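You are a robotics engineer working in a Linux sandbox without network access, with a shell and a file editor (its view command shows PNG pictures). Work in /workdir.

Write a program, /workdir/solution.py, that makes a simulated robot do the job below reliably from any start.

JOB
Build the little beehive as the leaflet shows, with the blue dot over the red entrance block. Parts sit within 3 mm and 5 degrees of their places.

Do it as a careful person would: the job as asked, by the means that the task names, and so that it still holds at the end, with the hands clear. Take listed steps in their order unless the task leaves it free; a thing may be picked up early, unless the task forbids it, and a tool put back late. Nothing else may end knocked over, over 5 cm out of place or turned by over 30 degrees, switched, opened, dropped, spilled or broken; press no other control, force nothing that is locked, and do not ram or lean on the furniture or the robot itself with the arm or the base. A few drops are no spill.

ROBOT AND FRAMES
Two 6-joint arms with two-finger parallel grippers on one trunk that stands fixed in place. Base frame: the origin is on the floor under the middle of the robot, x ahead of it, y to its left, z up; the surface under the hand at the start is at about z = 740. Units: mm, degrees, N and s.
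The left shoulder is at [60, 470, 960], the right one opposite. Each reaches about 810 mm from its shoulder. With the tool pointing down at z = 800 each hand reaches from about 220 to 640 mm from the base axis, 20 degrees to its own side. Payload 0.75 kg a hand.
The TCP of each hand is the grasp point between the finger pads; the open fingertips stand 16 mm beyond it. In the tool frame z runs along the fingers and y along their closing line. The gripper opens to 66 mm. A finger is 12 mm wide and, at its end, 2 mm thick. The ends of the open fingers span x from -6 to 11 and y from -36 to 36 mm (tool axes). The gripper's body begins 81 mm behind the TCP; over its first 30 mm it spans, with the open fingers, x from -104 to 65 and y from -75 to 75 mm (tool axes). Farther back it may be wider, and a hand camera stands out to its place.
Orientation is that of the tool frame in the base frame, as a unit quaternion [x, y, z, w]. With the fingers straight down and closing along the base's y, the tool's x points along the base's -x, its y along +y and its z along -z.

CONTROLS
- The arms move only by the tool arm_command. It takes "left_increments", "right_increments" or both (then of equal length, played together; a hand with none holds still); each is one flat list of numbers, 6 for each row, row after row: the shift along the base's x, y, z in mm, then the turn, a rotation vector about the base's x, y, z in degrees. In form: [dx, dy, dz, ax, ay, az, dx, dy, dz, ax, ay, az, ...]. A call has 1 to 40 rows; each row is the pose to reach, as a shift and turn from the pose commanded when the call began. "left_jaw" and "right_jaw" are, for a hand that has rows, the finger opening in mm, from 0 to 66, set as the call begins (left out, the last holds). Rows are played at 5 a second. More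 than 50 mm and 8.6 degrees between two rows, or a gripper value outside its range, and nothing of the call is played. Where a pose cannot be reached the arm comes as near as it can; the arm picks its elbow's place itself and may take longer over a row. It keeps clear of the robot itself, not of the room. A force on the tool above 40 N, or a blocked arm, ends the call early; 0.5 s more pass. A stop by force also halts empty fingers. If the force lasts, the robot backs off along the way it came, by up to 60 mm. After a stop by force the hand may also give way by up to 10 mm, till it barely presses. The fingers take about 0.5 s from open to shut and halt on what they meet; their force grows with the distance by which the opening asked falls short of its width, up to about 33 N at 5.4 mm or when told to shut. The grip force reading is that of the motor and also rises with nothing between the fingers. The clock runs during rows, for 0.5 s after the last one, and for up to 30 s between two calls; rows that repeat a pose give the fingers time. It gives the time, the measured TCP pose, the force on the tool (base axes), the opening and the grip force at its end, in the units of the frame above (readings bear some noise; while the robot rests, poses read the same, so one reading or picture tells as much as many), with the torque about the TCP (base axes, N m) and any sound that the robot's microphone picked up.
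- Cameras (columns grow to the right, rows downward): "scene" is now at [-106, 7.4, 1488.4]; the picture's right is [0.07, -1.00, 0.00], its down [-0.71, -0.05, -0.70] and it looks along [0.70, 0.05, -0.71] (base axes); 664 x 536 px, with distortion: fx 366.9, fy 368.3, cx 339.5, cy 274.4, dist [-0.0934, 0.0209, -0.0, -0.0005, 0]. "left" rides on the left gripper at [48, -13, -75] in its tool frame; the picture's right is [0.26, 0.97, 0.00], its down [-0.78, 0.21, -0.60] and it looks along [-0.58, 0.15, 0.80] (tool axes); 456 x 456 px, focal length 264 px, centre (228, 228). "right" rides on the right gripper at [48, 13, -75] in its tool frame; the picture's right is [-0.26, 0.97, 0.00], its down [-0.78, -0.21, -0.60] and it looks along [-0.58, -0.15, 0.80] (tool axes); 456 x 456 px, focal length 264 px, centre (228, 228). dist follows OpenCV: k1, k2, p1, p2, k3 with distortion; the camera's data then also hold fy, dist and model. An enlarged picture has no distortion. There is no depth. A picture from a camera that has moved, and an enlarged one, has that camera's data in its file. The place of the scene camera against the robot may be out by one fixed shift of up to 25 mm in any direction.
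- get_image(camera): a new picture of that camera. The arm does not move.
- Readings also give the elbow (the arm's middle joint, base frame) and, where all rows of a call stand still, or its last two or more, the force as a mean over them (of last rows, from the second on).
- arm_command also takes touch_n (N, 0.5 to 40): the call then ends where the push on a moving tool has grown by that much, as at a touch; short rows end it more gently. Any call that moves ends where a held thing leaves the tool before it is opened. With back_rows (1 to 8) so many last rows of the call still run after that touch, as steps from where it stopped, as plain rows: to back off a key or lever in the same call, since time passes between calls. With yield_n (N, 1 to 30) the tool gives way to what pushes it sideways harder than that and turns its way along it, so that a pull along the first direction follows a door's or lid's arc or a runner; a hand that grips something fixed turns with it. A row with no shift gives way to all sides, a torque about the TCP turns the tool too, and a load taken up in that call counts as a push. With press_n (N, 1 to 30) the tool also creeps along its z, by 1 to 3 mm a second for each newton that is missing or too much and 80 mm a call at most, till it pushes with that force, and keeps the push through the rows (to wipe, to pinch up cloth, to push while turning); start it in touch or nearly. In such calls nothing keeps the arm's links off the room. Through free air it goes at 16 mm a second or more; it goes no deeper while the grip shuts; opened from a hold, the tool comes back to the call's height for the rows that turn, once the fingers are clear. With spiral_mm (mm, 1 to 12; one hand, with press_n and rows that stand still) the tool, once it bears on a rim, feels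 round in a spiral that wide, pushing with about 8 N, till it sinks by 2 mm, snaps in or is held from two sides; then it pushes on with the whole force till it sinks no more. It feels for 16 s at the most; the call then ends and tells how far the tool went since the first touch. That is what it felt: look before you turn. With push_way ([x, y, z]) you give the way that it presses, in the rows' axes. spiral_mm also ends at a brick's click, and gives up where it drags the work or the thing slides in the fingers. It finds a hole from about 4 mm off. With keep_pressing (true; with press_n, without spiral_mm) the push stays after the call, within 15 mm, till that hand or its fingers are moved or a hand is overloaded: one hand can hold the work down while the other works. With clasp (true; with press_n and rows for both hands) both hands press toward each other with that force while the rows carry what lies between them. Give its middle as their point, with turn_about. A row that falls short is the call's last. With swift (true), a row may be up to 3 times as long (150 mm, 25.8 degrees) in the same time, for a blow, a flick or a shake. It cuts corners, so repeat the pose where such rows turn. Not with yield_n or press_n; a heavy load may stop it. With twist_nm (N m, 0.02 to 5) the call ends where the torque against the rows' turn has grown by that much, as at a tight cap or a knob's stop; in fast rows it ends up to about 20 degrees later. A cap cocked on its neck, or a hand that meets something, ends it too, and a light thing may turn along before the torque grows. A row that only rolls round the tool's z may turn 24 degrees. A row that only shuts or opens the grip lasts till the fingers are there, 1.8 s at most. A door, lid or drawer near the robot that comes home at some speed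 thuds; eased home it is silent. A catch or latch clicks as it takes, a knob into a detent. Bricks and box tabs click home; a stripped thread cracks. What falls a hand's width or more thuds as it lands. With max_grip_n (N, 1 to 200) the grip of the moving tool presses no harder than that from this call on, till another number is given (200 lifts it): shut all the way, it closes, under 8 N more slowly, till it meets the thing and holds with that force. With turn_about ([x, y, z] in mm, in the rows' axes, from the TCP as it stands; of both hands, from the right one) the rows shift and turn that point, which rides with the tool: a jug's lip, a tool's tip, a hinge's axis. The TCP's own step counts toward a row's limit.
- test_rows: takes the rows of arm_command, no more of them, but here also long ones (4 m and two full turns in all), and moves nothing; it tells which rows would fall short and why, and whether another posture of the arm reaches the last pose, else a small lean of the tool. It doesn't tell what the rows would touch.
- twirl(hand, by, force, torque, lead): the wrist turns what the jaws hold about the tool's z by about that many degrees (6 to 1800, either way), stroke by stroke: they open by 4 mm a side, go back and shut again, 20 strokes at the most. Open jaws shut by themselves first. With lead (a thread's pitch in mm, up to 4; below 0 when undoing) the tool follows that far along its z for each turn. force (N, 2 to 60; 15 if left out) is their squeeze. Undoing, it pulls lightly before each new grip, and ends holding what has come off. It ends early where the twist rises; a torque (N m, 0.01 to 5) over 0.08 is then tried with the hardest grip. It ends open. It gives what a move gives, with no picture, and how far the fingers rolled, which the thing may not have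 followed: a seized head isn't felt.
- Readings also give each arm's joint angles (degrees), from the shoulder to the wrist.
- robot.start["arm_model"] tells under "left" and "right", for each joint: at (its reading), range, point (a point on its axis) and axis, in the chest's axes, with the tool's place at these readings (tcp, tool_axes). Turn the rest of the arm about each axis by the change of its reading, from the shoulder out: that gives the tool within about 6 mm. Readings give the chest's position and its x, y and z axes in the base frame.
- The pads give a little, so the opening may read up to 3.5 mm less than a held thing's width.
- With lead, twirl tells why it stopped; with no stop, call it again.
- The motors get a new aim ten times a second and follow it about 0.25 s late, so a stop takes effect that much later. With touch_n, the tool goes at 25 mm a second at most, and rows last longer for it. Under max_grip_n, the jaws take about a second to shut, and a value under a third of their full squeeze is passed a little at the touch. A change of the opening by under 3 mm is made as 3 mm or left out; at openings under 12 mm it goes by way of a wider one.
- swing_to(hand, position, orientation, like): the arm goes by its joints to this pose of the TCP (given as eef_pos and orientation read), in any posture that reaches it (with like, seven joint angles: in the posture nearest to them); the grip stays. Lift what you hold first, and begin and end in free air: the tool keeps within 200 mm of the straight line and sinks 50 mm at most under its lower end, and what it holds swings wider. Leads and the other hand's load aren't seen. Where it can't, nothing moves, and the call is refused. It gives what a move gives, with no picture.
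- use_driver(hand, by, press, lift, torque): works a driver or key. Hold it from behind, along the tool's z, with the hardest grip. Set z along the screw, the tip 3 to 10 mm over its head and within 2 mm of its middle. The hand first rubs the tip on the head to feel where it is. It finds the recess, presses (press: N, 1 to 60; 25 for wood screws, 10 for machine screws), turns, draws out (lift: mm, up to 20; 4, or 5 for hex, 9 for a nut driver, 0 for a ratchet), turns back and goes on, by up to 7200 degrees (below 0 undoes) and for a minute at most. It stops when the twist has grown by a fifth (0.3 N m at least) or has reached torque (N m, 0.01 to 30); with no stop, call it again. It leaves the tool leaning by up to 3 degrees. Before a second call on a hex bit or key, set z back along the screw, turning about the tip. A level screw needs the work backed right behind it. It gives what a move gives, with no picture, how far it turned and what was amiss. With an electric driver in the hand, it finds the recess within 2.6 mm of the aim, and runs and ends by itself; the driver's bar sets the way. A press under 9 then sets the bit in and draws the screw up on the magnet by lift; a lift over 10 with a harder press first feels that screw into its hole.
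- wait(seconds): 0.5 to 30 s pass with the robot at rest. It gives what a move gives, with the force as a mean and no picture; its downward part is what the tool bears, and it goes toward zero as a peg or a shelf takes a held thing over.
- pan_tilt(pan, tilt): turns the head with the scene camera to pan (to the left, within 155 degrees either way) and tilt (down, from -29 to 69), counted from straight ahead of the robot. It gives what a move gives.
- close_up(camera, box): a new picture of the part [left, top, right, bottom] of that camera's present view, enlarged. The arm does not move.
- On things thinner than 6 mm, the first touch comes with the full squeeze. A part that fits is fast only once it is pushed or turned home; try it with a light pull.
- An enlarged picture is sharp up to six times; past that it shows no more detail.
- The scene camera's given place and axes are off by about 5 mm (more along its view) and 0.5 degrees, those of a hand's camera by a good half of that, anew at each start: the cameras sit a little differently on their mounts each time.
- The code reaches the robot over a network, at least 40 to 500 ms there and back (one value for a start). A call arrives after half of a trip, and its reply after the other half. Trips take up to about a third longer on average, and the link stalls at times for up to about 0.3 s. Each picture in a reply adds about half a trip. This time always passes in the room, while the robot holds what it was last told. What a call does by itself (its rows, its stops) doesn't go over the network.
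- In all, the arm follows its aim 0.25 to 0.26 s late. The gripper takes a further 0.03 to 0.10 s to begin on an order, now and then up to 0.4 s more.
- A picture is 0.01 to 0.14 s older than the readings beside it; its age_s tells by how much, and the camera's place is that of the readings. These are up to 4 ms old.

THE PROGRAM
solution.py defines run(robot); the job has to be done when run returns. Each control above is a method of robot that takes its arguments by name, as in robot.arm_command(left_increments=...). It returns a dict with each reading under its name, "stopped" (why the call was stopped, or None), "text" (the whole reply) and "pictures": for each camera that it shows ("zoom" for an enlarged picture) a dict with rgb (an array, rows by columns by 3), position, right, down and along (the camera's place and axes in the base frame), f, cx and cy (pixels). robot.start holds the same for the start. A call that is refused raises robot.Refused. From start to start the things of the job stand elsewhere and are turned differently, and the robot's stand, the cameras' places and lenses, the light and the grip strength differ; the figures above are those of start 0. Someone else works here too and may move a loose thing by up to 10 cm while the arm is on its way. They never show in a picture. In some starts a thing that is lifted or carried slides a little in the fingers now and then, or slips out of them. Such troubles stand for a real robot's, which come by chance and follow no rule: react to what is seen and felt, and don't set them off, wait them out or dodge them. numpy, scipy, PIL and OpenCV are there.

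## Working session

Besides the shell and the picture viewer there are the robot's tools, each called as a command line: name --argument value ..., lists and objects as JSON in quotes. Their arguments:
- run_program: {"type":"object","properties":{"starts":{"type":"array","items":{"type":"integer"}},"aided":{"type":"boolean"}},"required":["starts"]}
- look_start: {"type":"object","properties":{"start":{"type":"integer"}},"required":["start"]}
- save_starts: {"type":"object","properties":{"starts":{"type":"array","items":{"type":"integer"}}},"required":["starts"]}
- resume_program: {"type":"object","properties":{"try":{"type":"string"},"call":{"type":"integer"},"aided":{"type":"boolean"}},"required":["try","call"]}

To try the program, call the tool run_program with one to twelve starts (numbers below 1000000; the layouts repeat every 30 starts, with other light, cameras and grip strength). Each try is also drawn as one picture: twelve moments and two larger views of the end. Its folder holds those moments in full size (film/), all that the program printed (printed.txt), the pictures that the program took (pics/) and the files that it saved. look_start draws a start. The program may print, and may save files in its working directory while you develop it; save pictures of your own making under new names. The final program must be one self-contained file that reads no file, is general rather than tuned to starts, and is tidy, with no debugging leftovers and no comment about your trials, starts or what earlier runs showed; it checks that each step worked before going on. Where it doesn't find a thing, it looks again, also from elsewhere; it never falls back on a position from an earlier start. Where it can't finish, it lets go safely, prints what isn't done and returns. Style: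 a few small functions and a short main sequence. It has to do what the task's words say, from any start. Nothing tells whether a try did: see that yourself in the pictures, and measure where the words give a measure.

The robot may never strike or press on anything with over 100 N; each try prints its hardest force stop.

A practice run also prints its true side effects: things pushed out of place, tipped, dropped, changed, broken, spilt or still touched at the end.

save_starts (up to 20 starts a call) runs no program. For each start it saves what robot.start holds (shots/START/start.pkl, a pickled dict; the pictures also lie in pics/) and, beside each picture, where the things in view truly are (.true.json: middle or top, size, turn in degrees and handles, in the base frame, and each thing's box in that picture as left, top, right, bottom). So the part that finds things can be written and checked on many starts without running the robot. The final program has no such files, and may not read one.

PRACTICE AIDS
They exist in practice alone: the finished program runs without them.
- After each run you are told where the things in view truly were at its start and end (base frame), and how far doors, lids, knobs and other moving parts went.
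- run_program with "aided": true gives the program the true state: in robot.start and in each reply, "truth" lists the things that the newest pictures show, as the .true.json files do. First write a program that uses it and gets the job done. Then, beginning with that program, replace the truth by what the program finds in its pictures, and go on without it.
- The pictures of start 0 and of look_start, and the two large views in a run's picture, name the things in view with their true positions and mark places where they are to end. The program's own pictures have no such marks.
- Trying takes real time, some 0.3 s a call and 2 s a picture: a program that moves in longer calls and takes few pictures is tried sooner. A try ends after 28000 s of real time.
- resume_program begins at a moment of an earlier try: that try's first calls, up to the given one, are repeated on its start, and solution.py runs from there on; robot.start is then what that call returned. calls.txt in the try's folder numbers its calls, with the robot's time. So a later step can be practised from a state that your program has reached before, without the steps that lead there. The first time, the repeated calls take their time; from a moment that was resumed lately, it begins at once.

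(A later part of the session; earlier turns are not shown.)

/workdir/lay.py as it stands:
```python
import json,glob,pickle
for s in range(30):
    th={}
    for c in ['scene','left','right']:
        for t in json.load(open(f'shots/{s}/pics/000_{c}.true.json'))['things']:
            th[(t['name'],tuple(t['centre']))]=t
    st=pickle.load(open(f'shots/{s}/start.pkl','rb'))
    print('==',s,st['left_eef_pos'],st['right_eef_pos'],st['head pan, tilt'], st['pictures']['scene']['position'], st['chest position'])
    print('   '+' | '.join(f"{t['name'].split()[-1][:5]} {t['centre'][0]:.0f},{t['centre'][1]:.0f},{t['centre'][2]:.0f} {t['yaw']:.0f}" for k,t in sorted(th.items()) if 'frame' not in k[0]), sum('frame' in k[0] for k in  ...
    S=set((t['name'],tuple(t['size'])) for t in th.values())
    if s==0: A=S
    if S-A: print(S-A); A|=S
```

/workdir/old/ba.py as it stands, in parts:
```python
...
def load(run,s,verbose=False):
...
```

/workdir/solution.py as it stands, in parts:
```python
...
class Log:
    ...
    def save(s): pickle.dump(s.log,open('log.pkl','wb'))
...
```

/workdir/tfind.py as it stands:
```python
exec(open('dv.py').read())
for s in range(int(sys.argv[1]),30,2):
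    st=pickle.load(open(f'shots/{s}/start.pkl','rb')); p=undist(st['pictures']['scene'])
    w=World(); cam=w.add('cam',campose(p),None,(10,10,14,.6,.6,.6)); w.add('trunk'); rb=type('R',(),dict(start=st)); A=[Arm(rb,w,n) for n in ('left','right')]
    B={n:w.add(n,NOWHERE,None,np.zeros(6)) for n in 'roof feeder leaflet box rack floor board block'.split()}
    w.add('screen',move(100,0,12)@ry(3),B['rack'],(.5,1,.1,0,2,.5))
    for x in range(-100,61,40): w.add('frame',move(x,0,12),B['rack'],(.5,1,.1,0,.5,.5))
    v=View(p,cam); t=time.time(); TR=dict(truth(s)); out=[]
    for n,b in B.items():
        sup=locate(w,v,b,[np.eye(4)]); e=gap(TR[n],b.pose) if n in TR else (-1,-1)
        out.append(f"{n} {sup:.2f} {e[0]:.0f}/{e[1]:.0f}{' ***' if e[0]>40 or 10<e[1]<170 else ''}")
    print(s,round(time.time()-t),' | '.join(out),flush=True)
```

View /workdir/start0/pics/000_scene.png

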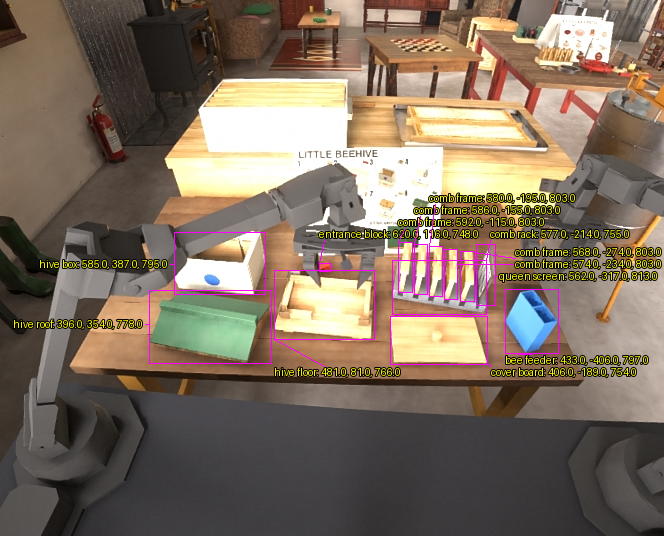

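```bash
cd /workdir
python lay.py; cat o1.txt o2.txt; ls runs; python - <<'EOF'
import json
for t in json.load(open('shots/0/pics/000_scene.true.json'))['things']: print(t)
d=json.load(open('shots/0/pics/000_scene.true.json')); print({k:v for k,v in d.items() if k!='things'})
EOF
```

```text
== 0 [349.6, 43.7, 993.4] [410.4, -349.6, 1006.5] [4.2, 45.3] [-106.     7.4 1488.4] [-0.0, 0.1, 960.1]
   feede 433,-406,797 -73 | rack 577,-214,755 -98 | board 406,-189,754 -87 | block 620,116,748 123 | box 585,387,795 -92 | floor 481,81,766 -92 | roof 396,354,778 -97 | scree 562,-317,813 -98 5
== 1 [288.9, -1.0, 1040.5] [378.4, -428.9, 1045.7] [-2.8, 52.6] [-115.2   -4.5 1476. ] [-0.2, 0.1, 960.2]
   feede 441,-469,797 61 | leafl 676,-89,873 -95 | rack 465,-279,755 -91 | board 295,-244,754 -88 | block 253,40,748 88 | box 616,345,795 168 | floor 426,24,766 -177 | roof 363,340,778 -88 | scree 462,-383,813 -91 5
{('beehive leaflet', (420.0, 193.0, 265.0))}
== 2 [331.3, 123.7, 1021.4] [383.6, -161.9, 961.9] [4.7, 53.1] [-116.1    7.5 1475.2] [0.0, 0.1, 959.9]
   feede 486,-375,797 -113 | leafl 739,26,873 -97 | rack 545,-73,755 -98 | board 356,-70,754 -95 | block 327,277,748 -84 | box 594,389,795 -93 | floor 473,167,766 -6 | roof 407,462,778 -89 | scree 531,-176,813 -98 5
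== 3 [332.9, 117.2, 1027.8] [332.8, -117.3, 1032.2] [15.7, 61.2] [-130.8   21.5 1463.3] [-0.1, 0.0, 960.1]
   feede 563,-291,797 -68 | rack 558,-99,755 -86 | board 379,-88,754 -84 | block 365,168,748 120 | box 629,487,795 -99 | floor 531,180,766 -102 | roof 433,498,778 -99 | scree 565,-203,813 -86 5
== 4 [305.8, 179.6, 1088.3] [334.7, -111.8, 1022.1] [21.2, 47.8] [-115.5   35.4 1483.9] [-0.2, 0.0, 959.9]
   feede 337,-220,797 77 | rack 502,-63,755 -81 | board 307,-31,754 -89 | block 259,215,748 -76 | box 498,492,795 -86 | floor 438,223,766 -23 | roof 294,514,778 -87 | scree 517,-166,813 -81 5
== 5 [347.9, 60.3, 1002.9] [393.3, -468.8, 998.1] [9.1, 45.3] [-107.1   15.9 1488.3] [0.0, -0.1, 960.0]
   feede 418,-360,797 -12 | leafl 727,129,873 -81 | rack 524,-171,755 -84 | board 367,-156,754 -80 | block 272,53,748 73 | box 478,408,795 -85 | floor 409,118,766 84 | roof 276,383,778 -82 | scree 536,-274,813 -84 5
== 6 [337.6, 104.7, 1020.6] [369.2, -193.6, 990.3] [7.9, 52.0] [-115.3   12.8 1477. ] [0.0, -0.1, 960.0]
   feede 531,-382,797 106 | rack 548,-134,755 -84 | board 355,-154,754 -98 | block 639,177,748 -56 | box 599,447,795 -81 | floor 391,134,766 -154 | roof 387,463,778 -74 | scree 559,-237,813 -84 5
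== 7 [350.7, 24.6, 960.3] [425.6, -414.0, 1087.0] [4.8, 58.2] [-123.5    7.  1467.4] [0.0, -0.1, 960.0]
   feede 322,-422,797 95 | leafl 737,-35,873 -98 | rack 478,-223,755 -97 | board 320,-195,754 -90 | block 277,102,748 -24 | box 570,286,795 -96 | floor 440,42,766 -99 | roof 376,366,778 76 | scree 465,-326,813 -97 5
== 8 [347.0, 60.3, 959.6] [400.8, -289.8, 1069.0] [8.6, 50.5] [-113.3   14.  1479.5] [-0.3, -0.1, 960.1]
   feede 560,-393,797 85 | leafl 736,112,873 -83 | rack 545,-176,755 -68 | board 366,-195,754 -77 | block 286,30,748 -73 | box 499,400,795 -83 | floor 447,111,766 -83 | roof 323,365,778 -79 | scree 583,-273,813 -68 5
== 9 [325.5, 138.0, 1036.5] [345.8, -234.9, 1070.2] [11.3, 60.7] [-128.8   15.6 1463.9] [0.2, 0.0, 959.9]
   feede 279,-370,797 91 | rack 427,-130,755 -85 | board 257,-120,754 -92 | block 253,49,748 67 | box 578,440,795 167 | floor 452,141,766 -179 | roof 327,411,778 -101 | scree 437,-233,813 -85 5
== 10 [349.3, 40.9, 960.6] [350.2, -312.6, 1024.0] [10.9, 54.6] [-119.5   16.8 1472.9] [-0.1, 0.0, 960.0]
   feede 618,-442,797 -4 | leafl 767,42,873 -91 | rack 561,-227,755 -93 | board 354,-256,754 -93 | block 265,12,748 58 | box 588,410,795 162 | floor 412,44,766 78 | roof 353,331,778 -92 | scree 555,-331,813 -93 5
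== 11 [335.8, 108.3, 998.7] [260.1, -127.7, 1082.3] [7.4, 45.6] [-107.1   13.1 1487.7] [-0.0, -0.0, 960.1]
   feede 619,-249,797 -62 | rack 494,-75,755 -93 | board 334,-97,754 -91 | block 306,245,748 43 | box 526,436,795 -89 | floor 483,154,766 2 | roof 340,436,778 -86 | scree 489,-178,813 -93 5
== 12 [337.4, 106.6, 1003.2] [412.1, -247.4, 988.5] [5.0, 53.6] [-116.9    7.9 1474.4] [-0.2, -0.0, 960.1]
   feede 436,-429,797 103 | leafl 741,45,873 -87 | rack 473,-165,755 -87 | board 312,-172,754 -90 | block 564,147,748 -72 | box 493,389,795 -80 | floor 386,86,766 -85 | roof 298,385,778 -94 | scree 479,-269,813 -87 5
== 13 [307.4, 177.2, 1083.8] [332.9, -116.1, 1015.0] [15.1, 59.9] [-128.6   21.1 1465.1] [0.1, 0.1, 960.0]
   feede 535,-239,797 -124 | rack 457,-30,755 -99 | board 272,-19,754 -104 | block 299,305,748 93 | box 552,524,795 -96 | floor 462,234,766 -100 | roof 376,581,778 84 | scree 441,-133,813 -99 5
== 14 [344.9, 71.3, 986.6] [345.9, -234.7, 1091.3] [4.1, 46.5] [-107.6    7.2 1486.2] [-0.2, 0.1, 960.0]
   feede 318,-346,797 12 | leafl 717,36,873 -89 | rack 460,-197,755 -88 | board 300,-150,754 -98 | block 535,205,748 -27 | box 513,372,795 -96 | floor 371,113,766 -95 | roof 332,421,778 -92 | scree 465,-301,813 -88 5
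== 15 [330.8, 125.2, 990.8] [328.9, -126.7, 1035.4] [14.6, 61.9] [-131.7   19.6 1462.2] [0.0, -0.1, 959.9]
   feede 265,-182,797 -178 | leafl 712,241,873 -90 | rack 529,-119,755 -84 | board 377,-93,754 -89 | box 477,443,795 -87 | floor 379,179,766 170 | roof 290,471,778 84 | scree 541,-223,813 -84 5
== 16 [352.1, -1.9, 960.2] [407.5, -320.0, 1041.5] [2.0, 51.2] [-113.3    3.2 1478.3] [0.0, 0.0, 959.8]
   feede 509,-470,797 -21 | leafl 747,86,873 -91 | rack 490,-230,755 -71 | board 298,-233,754 -87 | block 338,161,748 -31 | box 493,388,795 -82 | floor 413,16,766 -178 | roof 312,333,778 -87 | scree 525,-328,813 -71 5
== 17 [288.4, 13.9, 1047.4] [430.8, -350.4, 1065.5] [2.5, 56.4] [-120.8    3.7 1470.1] [-0.0, -0.1, 960.0]
   feede 288,-442,797 172 | rack 526,-243,755 -73 | board 342,-194,754 -93 | block 273,171,748 -87 | box 572,401,795 -156 | floor 419,70,766 -107 | roof 318,369,778 -91 | scree 555,-343,813 -73 5
== 18 [341.6, 89.7, 1012.4] [401.4, -353.1, 1090.3] [-0.2, 61.8] [-1.2890e+02 -2.0000e-01  1.4623e+03] [-0.0, -0.2, 960.0]
   feede 348,-419,797 -125 | leafl 727,150,873 -93 | rack 461,-193,755 -99 | board 289,-177,754 -92 | block 543,-1,748 -111 | box 516,383,795 -98 | floor 379,95,766 -95 | roof 309,385,778 -91 | scree 446,-295,813 -99 5
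== 19 [349.5, 43.8, 980.5] [382.0, -332.1, 1058.9] [2.1, 61.8] [-129.     2.9 1462.3] [0.0, -0.0, 960.0]
   feede 359,-424,797 104 | leafl 707,158,873 -88 | rack 452,-195,755 -78 | board 270,-153,754 -87 | block 225,133,748 -107 | box 478,371,795 -94 | floor 408,107,766 -93 | roof 289,379,778 -92 | scree 473,-297,813 -78 5
== 20 [328.6, 131.9, 1032.3] [385.0, -158.7, 961.1] [14.0, 51.2] [-115.9   22.7 1478.3] [-0.1, -0.0, 960.0]
   feede 427,-264,797 100 | rack 498,-65,755 -115 | board 302,-38,754 -97 | block 273,204,748 56 | box 549,537,795 -92 | floor 423,206,766 -91 | roof 351,506,778 -84 | scree 454,-159,813 -115 5
== 21 [282.3, 61.7, 1045.9] [349.0, -228.4, 1009.7] [6.7, 48.0] [-109.7   11.5 1483.7] [0.1, -0.2, 960.0]
   feede 335,-318,797 -14 | rack 483,-142,755 -101 | board 304,-104,754 86 | block 497,276,748 -178 | box 560,413,795 -102 | floor 411,130,766 -96 | roof 367,422,778 -100 | scree 464,-244,813 -101 5
== 22 [350.1, 43.0, 1008.5] [351.3, -225.5, 1054.3] [1.7, 45.5] [-106.1    3.  1488.1] [-0.0, -0.0, 960.0]
   feede 389,-380,797 -176 | rack 571,-218,755 -93 | board 388,-188,754 -111 | block 343,109,748 44 | box 734,382,795 -169 | floor 491,65,766 -96 | roof 466,355,778 -86 | scree 565,-322,813 -93 5
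== 23 [346.4, 63.2, 1018.9] [308.3, -172.8, 1089.3] [6.0, 47.6] [-109.2   10.2 1484.2] [0.1, -0.1, 960.1]
   feede 340,-323,797 -75 | leafl 757,85,873 -95 | rack 518,-167,755 -94 | board 333,-139,754 -91 | block 297,153,748 81 | box 500,373,795 -89 | floor 460,98,766 -4 | roof 313,408,778 -92 | scree 511,-271,813 -94 5
== 24 [341.8, 85.6, 984.5] [311.5, -167.9, 1071.6] [10.6, 52.8] [-117.    16.9 1475.6] [0.1, 0.1, 959.8]
   feede 503,-371,797 2 | rack 541,-181,755 -86 | board 344,-190,754 -94 | block 308,61,748 155 | box 582,392,795 -95 | floor 495,108,766 -176 | roof 371,376,778 -97 | scree 549,-285,813 -86 5
== 25 [276.3, 85.6, 1050.0] [414.8, -295.2, 983.9] [-0.7, 59.1] [-1.247e+02 -1.100e+00  1.466e+03] [-0.0, 0.1, 960.0]
   feede 347,-363,797 -78 | rack 532,-191,755 -97 | board 379,-156,754 -96 | block 363,96,748 -96 | box 675,398,795 -98 | floor 506,74,766 -97 | roof 454,353,778 80 | scree 519,-294,813 -97 5
== 26 [351.8, -1.3, 958.9] [347.7, -323.7, 1051.6] [-3.3, 58.7] [-124.3   -4.8 1466.7] [0.2, -0.1, 960.1]
   feede 268,-506,797 -57 | leafl 678,-71,873 -89 | rack 457,-265,755 -93 | board 284,-268,754 -80 | block 256,-49,748 122 | box 505,286,795 -95 | floor 417,2,766 -90 | roof 307,336,778 -89 | scree 453,-369,813 -93 5
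== 27 [388.0, 151.9, 962.2] [361.8, -209.0, 1016.1] [10.5, 49.6] [-112.7   17.5 1481. ] [-0.1, 0.1, 959.9]
   feede 426,-287,797 79 | leafl 715,93,873 -95 | rack 483,-87,755 -105 | board 288,-83,754 -98 | block 271,202,748 180 | box 627,482,795 169 | floor 472,146,766 177 | roof 352,486,778 -88 | scree 456,-187,813 -105 5
== 28 [348.6, 54.9, 992.6] [335.0, -250.3, 1051.9] [1.0, 45.4] [-106.     1.9 1488.2] [0.1, -0.0, 960.1]
   feede 526,-367,797 83 | leafl 749,35,873 -93 | rack 490,-187,755 -96 | board 293,-174,754 -97 | block 291,161,748 -87 | box 570,361,795 -88 | floor 454,82,766 -99 | roof 389,366,778 -94 | scree 478,-290,813 -96 5
== 29 [269.5, 105.6, 1070.8] [321.1, -147.4, 1027.8] [13.0, 48.5] [-112.2   21.8 1482.9] [-0.1, -0.1, 959.9]
   feede 273,130,797 -8 | rack 508,-153,755 -87 | board 349,-117,754 -80 | block 524,250,748 -61 | box 492,430,795 -90 | floor 403,159,766 -87 | roof 292,461,778 -83 | scree 512,-256,813 -87 5
0 12 block *** | bo 0.3 l10/7 | sc 5.5 r30/5>l-40/5 | feeder *** | frame *** | fr 3.5 r20/20>l40/8 | fr 3.5 r20/20>l40/8 | fr 3.6 r40/20>l30/8 | frame *** | bo 2.8 r40/24 | ro 0.7 l30/16
2 33 bl 0.5 l10/15 | bo 0.2 l10/7 | sc 4.2 r40/5>l30/5 | feeder *** | frame *** | fr 3.5 r30/20>l40/8 | fr 3.7 r40/20>l30/8 | fr 4.6 r50/20>l20/8 | frame *** | bo 0.8 l20/24 | ro 0.4 l20/16
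4 57 bl 0.4 l10/15 | bo 0.2 l0/7 | sc 5.0 r30/5>l-40/5 | fe 5.6 r-20/4 STOP | fe 0.7 l-10/4 | frame *** | fr 3.4 r20/20>l40/8 | fr 3.4 r30/20>l40/8 | fr 3.5 r40/20>l30/8 | frame *** | bo 0.5 l10/24 | ro 1.3 l-10/16
6 62 bl 2.3 l-30/15 | bo 0.1 l10/7 | sc 6.2 r60/5>l-20/5 | feeder *** | frame *** | fr 4.6 r50/20>l-20/8 | fr 4.2 r50/20>l20/8 | fr 4.0 r50/20>l20/8 | frame *** | bo 1.7 r40/24 | ro 0.4 l20/16
8 30 bl 0.3 l0/15 | bo 0.2 l10/7 | sc 7.5 r30/5>l-40/5 | fe 4.6 r10/4 STOP | fe 2.6 l-20/4 | frame *** | fr 5.7 r20/20>l40/8 | fr 4.2 r20/20>l40/8 | fr 3.8 r20/20>l40/8 | frame *** | bo 3.7 r40/24 | ro 0.8 l10/16
10 95 bl 0.8 l20/15 | bo 0.5 l-10/7 | sc 5.9 r30/5>l-40/5 | feeder *** | frame *** | fr 3.5 r20/20>l40/8 | fr 3.2 r40/8 | fr 1.5 r40/8 | frame *** | bo 0.7 r30/24 | ro 0.5 l20/16
12 65 bl 1.7 l-20/15 | bo 0.3 l10/7 | sc 6.0 r30/5>l-40/5 | fe 4.3 r10/4 STOP | fe 1.2 l-20/4 | frame *** | fr 3.5 r20/20>l40/8 | fr 3.4 r20/20>l40/8 | fr 3.4 r20/20>l40/8 | frame *** | bo 1.1 r30/24 | ro 0.7 l20/16
14 108 bl 6.9 l-10/60 STOP | bl 0.3 l0/15 | bo 0.2 l10/7 | sc 6.5 r30/5>l-40/5 | fe 4.7 r10/4 STOP | fe 0.6 l10/4 | frame *** | fr 3.7 r20/20>l40/8 | fr 3.7 r20/20>l40/8 | fr 3.7 r20/20>l40/8 | frame *** | bo 1.7 r30/24 | ro 0.6 l20/16
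16 12 bl 0.2 l10/15 | bo 0.2 l10/7 | sc 1.4 r-20/5 | fe 2.1 r-10/4 | frame *** | fr 2.3 r-20/8 | fr 2.7 r30/8 | fr 3.4 r30/8 | frame *** | bo 0.5 r30/24 | ro 1.0 l40/16
1 26 bl 0.5 l0/15 | bo 0.7 l-10/7 | sc 1.0 r20/5 | fe 4.4 r10/4 STOP | fe 1.9 l-10/4 | frame *** | fr 2.3 r30/8 | fr 2.4 r40/8 | fr 2.6 r40/8 | frame *** | bo 0.6 r30/24 | ro 0.9 l30/16
3 12 bl 0.2 l10/15 | bo 0.3 l10/7 | sc 5.3 r30/5>l-40/5 | feeder *** | frame *** | fr 4.1 r40/20>l30/8 | fr 4.1 r40/20>l30/8 | fr 4.1 r50/20>l-20/8 | frame *** | bo 1.3 l30/24 | ro 1.2 l40/16
5 96 bl 0.4 l0/15 | bo 0.2 l10/7 | sc 6.3 r30/5>l-40/5 | feeder *** | frame *** | fr 3.6 r20/20>l40/8 | fr 3.5 r20/20>l40/8 | fr 3.4 r20/20>l40/8 | frame *** | bo 1.6 r40/24 | ro 0.7 l20/16
7 15 bl 0.2 l10/15 | bo 0.2 l10/7 | sc 5.1 r-40/5 | feeder *** | frame *** | fr 3.7 r20/20>l40/8 | fr 3.5 r20/20>l40/8 | fr 3.5 r20/20>l40/8 | frame *** | bo 1.0 r30/24 | ro 0.8 l30/16
9 44 bl 0.3 l0/15 | bo 0.4 l-10/7 | sc 5.2 r50/5>l20/5 | fe 5.0 r10/4 STOP | fe 0.4 l0/4 | frame *** | fr 3.5 r20/20>l40/8 | fr 3.4 r20/20>l40/8 | fr 3.4 r20/20>l40/8 | frame *** | bo 1.1 l20/24 | ro 0.7 l20/16
11 27 bl 0.8 l10/15 | bo 0.3 l10/7 | sc 4.3 r40/5>l30/5 | fe 6.4 r-10/36 STOP | fe 1.7 l-20/4 | frame *** | fr 3.3 r20/20>l40/8 | fr 3.4 r30/20>l40/8 | fr 2.2 l40/8 | frame *** | bo 1.1 l30/24 | ro 0.6 l20/16
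13 98 bl 0.6 l20/15 | bo 0.1 l10/7 | sc 4.0 r50/5>l20/5 | fe 6.5 r20/36 STOP | fe 0.5 l10/4 | frame *** | fr 3.8 l40/8 | fr 2.2 l30/8 | fr 1.7 l20/8 | frame *** | bo 0.3 l10/24 | ro 0.3 l20/16
15 95 block *** | bo 0.2 l10/7 | sc 5.2 r30/5>l-40/5 | feeder *** | frame *** | fr 3.4 r20/20>l40/8 | fr 3.4 r20/20>l40/8 | fr 3.4 r30/20>l40/8 | frame *** | bo 1.2 l30/24 | ro 1.0 l20/16
17 15 bl 0.3 l10/15 | bo 0.3 l0/7 | sc 6.9 r30/5>l-40/5 | feeder *** | frame *** | fr 6.3 r20/20>l40/8 | fr 4.8 r20/20>l40/8 | fr 4.6 r20/20>l40/8 | frame *** | bo 1.3 r40/24 | ro 0.7 l30/16
19 85 bl 6.3 l20/60 STOP | bl 0.2 l10/15 | bo 0.2 l10/7 | sc 4.5 r0/5 STOP | sc 0.5 l20/5 | fe 4.5 r10/4 STOP | fe 1.2 l-20/4 | frame *** | fr 4.0 r20/20>l40/8 | fr 3.8 r20/20>l40/8 | fr 3.8 r20/20>l40/8 | frame *** | bo 1.5 l30/24 | ro 0.7 l20/16
002_start1
004_start0
005_start0
006_start12
006_start2
006_start5
007_start12
007_start2
007_start7
{'name': 'hive floor', 'centre': [481.0, 81.0, 766.0], 'size': [232.0, 169.0, 52.0], 'yaw': -92.0, 'tilt': 0, 'foot_top_z': [740.0, 792.0], 'box': [274, 270, 374, 339]}
{'name': 'entrance block', 'centre': [620.0, 116.0, 748.0], 'size': [60.0, 15.0, 16.0], 'yaw': 123.0, 'tilt': 0, 'foot_top_z': [740.0, 755.0], 'box': [319, 263, 330, 271]}
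{'name': 'hive box', 'centre': [585.0, 387.0, 795.0], 'size': [214.0, 130.0, 110.0], 'yaw': -92.0, 'tilt': 0, 'foot_top_z': [740.0, 850.0], 'box': [174, 232, 265, 294]}
{'name': 'queen screen', 'centre': [562.0, -317.0, 813.0], 'size': [5.0, 114.0, 123.0], 'yaw': -98.0, 'tilt': 4, 'foot_top_z': [752.0, 875.0], 'box': [476, 244, 495, 305]}
{'name': 'bee feeder', 'centre': [433.0, -406.0, 797.0], 'size': [36.0, 96.0, 114.0], 'yaw': -73.0, 'tilt': 0, 'foot_top_z': [740.0, 854.0], 'box': [505, 289, 558, 353]}
{'name': 'comb frame', 'centre': [592.0, -115.0, 803.0], 'size': [20.0, 113.0, 102.0], 'yaw': -98.0, 'tilt': 0, 'foot_top_z': [752.0, 854.0], 'box': [398, 242, 412, 292]}
{'name': 'comb frame', 'centre': [586.0, -155.0, 803.0], 'size': [20.0, 113.0, 102.0], 'yaw': -98.0, 'tilt': 0, 'foot_top_z': [752.0, 854.0], 'box': [414, 244, 427, 294]}
{'name': 'comb frame', 'centre': [580.0, -195.0, 803.0], 'size': [20.0, 113.0, 102.0], 'yaw': -98.0, 'tilt': 0, 'foot_top_z': [752.0, 854.0], 'box': [429, 246, 442, 296]}
{'name': 'comb frame', 'centre': [574.0, -234.0, 803.0], 'size': [20.0, 113.0, 102.0], 'yaw': -98.0, 'tilt': 0, 'foot_top_z': [752.0, 854.0], 'box': [444, 249, 457, 299]}
{'name': 'comb frame', 'centre': [568.0, -274.0, 803.0], 'size': [20.0, 113.0, 102.0], 'yaw': -98.0, 'tilt': 0, 'foot_top_z': [752.0, 854.0], 'box': [460, 251, 474, 301]}
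{'name': 'cover board', 'centre': [406.0, -189.0, 754.0], 'size': [214.0, 130.0, 28.0], 'yaw': -87.0, 'tilt': 0, 'foot_top_z': [740.0, 768.0], 'box': [390, 316, 487, 364]}
{'name': 'hive roof', 'centre': [396.0, 354.0, 778.0], 'size': [245.0, 165.0, 76.0], 'yaw': -97.0, 'tilt': 0, 'foot_top_z': [740.0, 816.0], 'box': [149, 290, 271, 363]}
{'name': 'comb rack', 'centre': [577.0, -214.0, 755.0], 'size': [240.0, 120.0, 30.0], 'yaw': -98.0, 'tilt': 0, 'foot_top_z': [740.0, 770.0], 'box': [392, 260, 486, 314]}
{'time_s': 0.0}
```

```bash
cd /workdir && ls -la pics old runs/*/ | head -120
```

```text
old:
total 64
drwxr-xr-x 3 agent agent 4096 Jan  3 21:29 .
drwxr-xr-x 8 agent agent 4096 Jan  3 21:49 ..
-rw-r--r-- 1 agent agent  479 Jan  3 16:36 an1.py
-rw-r--r-- 1 agent agent 1991 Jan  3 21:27 armfit.py
-rw-r--r-- 1 agent agent 1420 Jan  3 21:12 ba.py
-rw-r--r-- 1 agent agent  721 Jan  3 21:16 ba2.py
-rw-r--r-- 1 agent agent 2866 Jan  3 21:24 ba3.py
-rw-r--r-- 1 agent agent 1468 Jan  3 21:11 ba_f.py
-rw-r--r-- 1 agent agent 4870 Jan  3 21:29 dev.py
-rw-r--r-- 1 agent agent  693 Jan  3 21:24 kin1.py
-rw-r--r-- 1 agent agent 2235 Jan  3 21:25 kin2.py
-rw-r--r-- 1 agent agent  939 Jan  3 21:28 plat.py
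drwxr-xr-x 2 agent agent 4096 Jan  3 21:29 src
-rw-r--r-- 1 agent agent  646 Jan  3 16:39 t1.py
-rw-r--r-- 1 agent agent 1712 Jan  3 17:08 tri.py

pics:
total 35340
drwxr-xr-x 2 agent agent    4096 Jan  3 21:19 .
drwxr-xr-x 8 agent agent    4096 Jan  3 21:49 ..
-rw-r--r-- 1 agent agent 1595223 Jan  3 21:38 a.png
-rw-r--r-- 1 agent agent 3209353 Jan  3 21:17 b.png
-rw-r--r-- 1 agent agent 3178432 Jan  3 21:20 box.png
-rw-r--r-- 1 agent agent 3229461 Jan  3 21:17 f.png
-rw-r--r-- 1 agent agent 3138282 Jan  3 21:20 floor.png
-rw-r--r-- 1 agent agent 2131296 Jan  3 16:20 ov0.png
-rw-r--r-- 1 agent agent 2134459 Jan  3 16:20 ov12.png
-rw-r--r-- 1 agent agent 2110386 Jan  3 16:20 ov18.png
-rw-r--r-- 1 agent agent 2071892 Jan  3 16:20 ov24.png
-rw-r--r-- 1 agent agent 2196895 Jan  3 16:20 ov6.png
-rw-r--r-- 1 agent agent 2743951 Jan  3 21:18 r.png
-rw-r--r-- 1 agent agent 3648332 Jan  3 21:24 rack.png
-rw-r--r-- 1 agent agent 2202209 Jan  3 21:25 rest.png
-rw-r--r-- 1 agent agent 2562681 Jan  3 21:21 roof.png

runs/002_start1/:
total 12
drwxr-xr-x  3 agent agent 4096 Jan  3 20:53 .
drwxr-xr-x 11 agent agent 4096 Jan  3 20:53 ..
drwxr-xr-x  2 agent agent 4096 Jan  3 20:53 pics

runs/004_start0/:
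total 880
drwxr-xr-x  2 agent agent   4096 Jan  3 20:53 .
drwxr-xr-x 11 agent agent   4096 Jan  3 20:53 ..
-rw-r--r--  1 agent agent    226 Jan  1  1970 calls.txt
-rw-r--r--  1 agent agent 876284 Jan  1  1970 film.png
-rw-r--r--  1 agent agent   4536 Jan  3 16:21 printed.txt
-rw-r--r--  1 agent agent    629 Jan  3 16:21 solution.py

runs/005_start0/:
total 1560
drwxr-xr-x  2 agent agent    4096 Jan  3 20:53 .
drwxr-xr-x 11 agent agent    4096 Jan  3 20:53 ..
-rw-r--r--  1 agent agent    1624 Jan  1  1970 calls.txt
-rw-r--r--  1 agent agent 1282432 Jan  1  1970 film.png
-rw-r--r--  1 agent agent  282518 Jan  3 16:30 log.pkl
-rw-r--r--  1 agent agent    4204 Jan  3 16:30 printed.txt
-rw-r--r--  1 agent agent    4114 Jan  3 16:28 solution.py

runs/006_start12/:
total 33096
drwxr-xr-x  2 agent agent     4096 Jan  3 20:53 .
drwxr-xr-x 11 agent agent     4096 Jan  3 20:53 ..
-rw-r--r--  1 agent agent     1878 Jan  1  1970 calls.txt
-rw-r--r--  1 agent agent  1274629 Jan  1  1970 film.png
-rw-r--r--  1 agent agent 32584649 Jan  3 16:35 log.pkl
-rw-r--r--  1 agent agent      452 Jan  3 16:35 printed.txt
-rw-r--r--  1 agent agent     5235 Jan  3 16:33 solution.py

runs/006_start2/:
total 30576
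drwxr-xr-x  2 agent agent     4096 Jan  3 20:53 .
drwxr-xr-x 11 agent agent     4096 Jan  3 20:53 ..
-rw-r--r--  1 agent agent     1761 Jan  1  1970 calls.txt
-rw-r--r--  1 agent agent  1211131 Jan  1  1970 film.png
-rw-r--r--  1 agent agent 30069748 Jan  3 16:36 log.pkl
-rw-r--r--  1 agent agent      550 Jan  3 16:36 printed.txt
-rw-r--r--  1 agent agent     5235 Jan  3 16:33 solution.py

runs/006_start5/:
total 33084
drwxr-xr-x  2 agent agent     4096 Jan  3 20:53 .
drwxr-xr-x 11 agent agent     4096 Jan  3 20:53 ..
-rw-r--r--  1 agent agent     1881 Jan  1  1970 calls.txt
-rw-r--r--  1 agent agent  1264556 Jan  1  1970 film.png
-rw-r--r--  1 agent agent 32585990 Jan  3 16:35 log.pkl
-rw-r--r--  1 agent agent      452 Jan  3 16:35 printed.txt
-rw-r--r--  1 agent agent     5235 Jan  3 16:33 solution.py

runs/007_start12/:
total 31512
drwxr-xr-x  2 agent agent     4096 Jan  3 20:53 .
drwxr-xr-x 11 agent agent     4096 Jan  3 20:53 ..
-rw-r--r--  1 agent agent     1564 Jan  1  1970 calls.txt
-rw-r--r--  1 agent agent  1303878 Jan  1  1970 film.png
-rw-r--r--  1 agent agent 30933603 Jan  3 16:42 log.pkl
-rw-r--r--  1 agent agent       25 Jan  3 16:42 printed.txt
-rw-r--r--  1 agent agent     6242 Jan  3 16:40 solution.py

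runs/007_start2/:
total 31480
drwxr-xr-x  2 agent agent     4096 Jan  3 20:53 .
drwxr-xr-x 11 agent agent     4096 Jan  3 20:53 ..
-rw-r--r--  1 agent agent     1624 Jan  1  1970 calls.txt
-rw-r--r--  1 agent agent  1264130 Jan  1  1970 film.png
-rw-r--r--  1 agent agent 30944154 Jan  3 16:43 log.pkl
-rw-r--r--  1 agent agent       25 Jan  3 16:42 printed.txt
-rw-r--r--  1 agent agent     6242 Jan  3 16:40 solution.py

runs/007_start7/:
total 31508
drwxr-xr-x  2 agent agent     4096 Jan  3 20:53 .
drwxr-xr-x 11 agent agent     4096 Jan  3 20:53 ..
-rw-r--r--  1 agent agent     1565 Jan  1  1970 calls.txt
-rw-r--r--  1 agent agent  1305250 Jan  1  1970 film.png
-rw-r--r--  1 agent agent 30932149 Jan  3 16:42 log.pkl
-rw-r--r--  1 agent agent       25 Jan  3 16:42 printed.txt
```

```bash
cd /workdir && cat runs/006_start2/calls.txt | head -40; python - <<'EOF'
import pickle
from PIL import Image
L=pickle.load(open('runs/006_start2/log.pkl','rb'))
import numpy as np
ims=[]
for e in L:
    r=e[3]
    if isinstance(r,dict) and r.get('pictures'):
        for k,p in r['pictures'].items():
            if e[2].get('camera')=='scene': ims.append(p['rgb']); print(e[0],e[1],e[2])
ims=ims[:8]
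w,h=664,536
im=np.zeros((h*2,w*4,3),np.uint8)
for k,i in enumerate(ims): im[h*(k//4):h*(k//4)+i.shape[0],w*(k%4):w*(k%4)+i.shape[1]]=i[:h,:w]
Image.fromarray(im).save('pics/a.png')
EOF
```

```text
1 2.0 s swing_to
2 4.3 s swing_to
3 5.8 s pan_tilt
4 6.2 s get_image
5 6.9 s close_up
6 7.5 s close_up
7 8.1 s close_up
8 8.8 s close_up
9 9.5 s close_up
10 10.1 s close_up
11 19.1 s arm_command
12 20.6 s arm_command
13 21.9 s arm_command
14 23.3 s arm_command
15 23.8 s get_image
16 25.4 s arm_command
17 26.8 s arm_command
18 27.2 s get_image
19 28.8 s arm_command
20 30.3 s arm_command
21 30.8 s get_image
22 32.4 s arm_command
23 33.7 s arm_command
24 34.1 s get_image
25 35.6 s arm_command
26 37.0 s arm_command
27 37.4 s get_image
28 39.0 s arm_command
29 40.4 s arm_command
30 40.8 s get_image
31 42.3 s arm_command
32 43.7 s arm_command
33 44.1 s get_image
34 45.6 s arm_command
35 47.0 s arm_command
36 47.4 s get_image
37 48.9 s arm_command
38 50.3 s arm_command
39 50.7 s get_image
40 52.4 s arm_command
4 get_image {'camera': 'scene'}
5 close_up {'camera': 'scene', 'box': [260, 223, 354, 299]}
6 close_up {'camera': 'scene', 'box': [201, 186, 289, 257]}
7 close_up {'camera': 'scene', 'box': [153, 227, 254, 309]}
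8 close_up {'camera': 'scene', 'box': [340, 267, 430, 339]}
9 close_up {'camera': 'scene', 'box': [458, 236, 531, 296]}
10 close_up {'camera': 'scene', 'box': [234, 281, 287, 324]}
```

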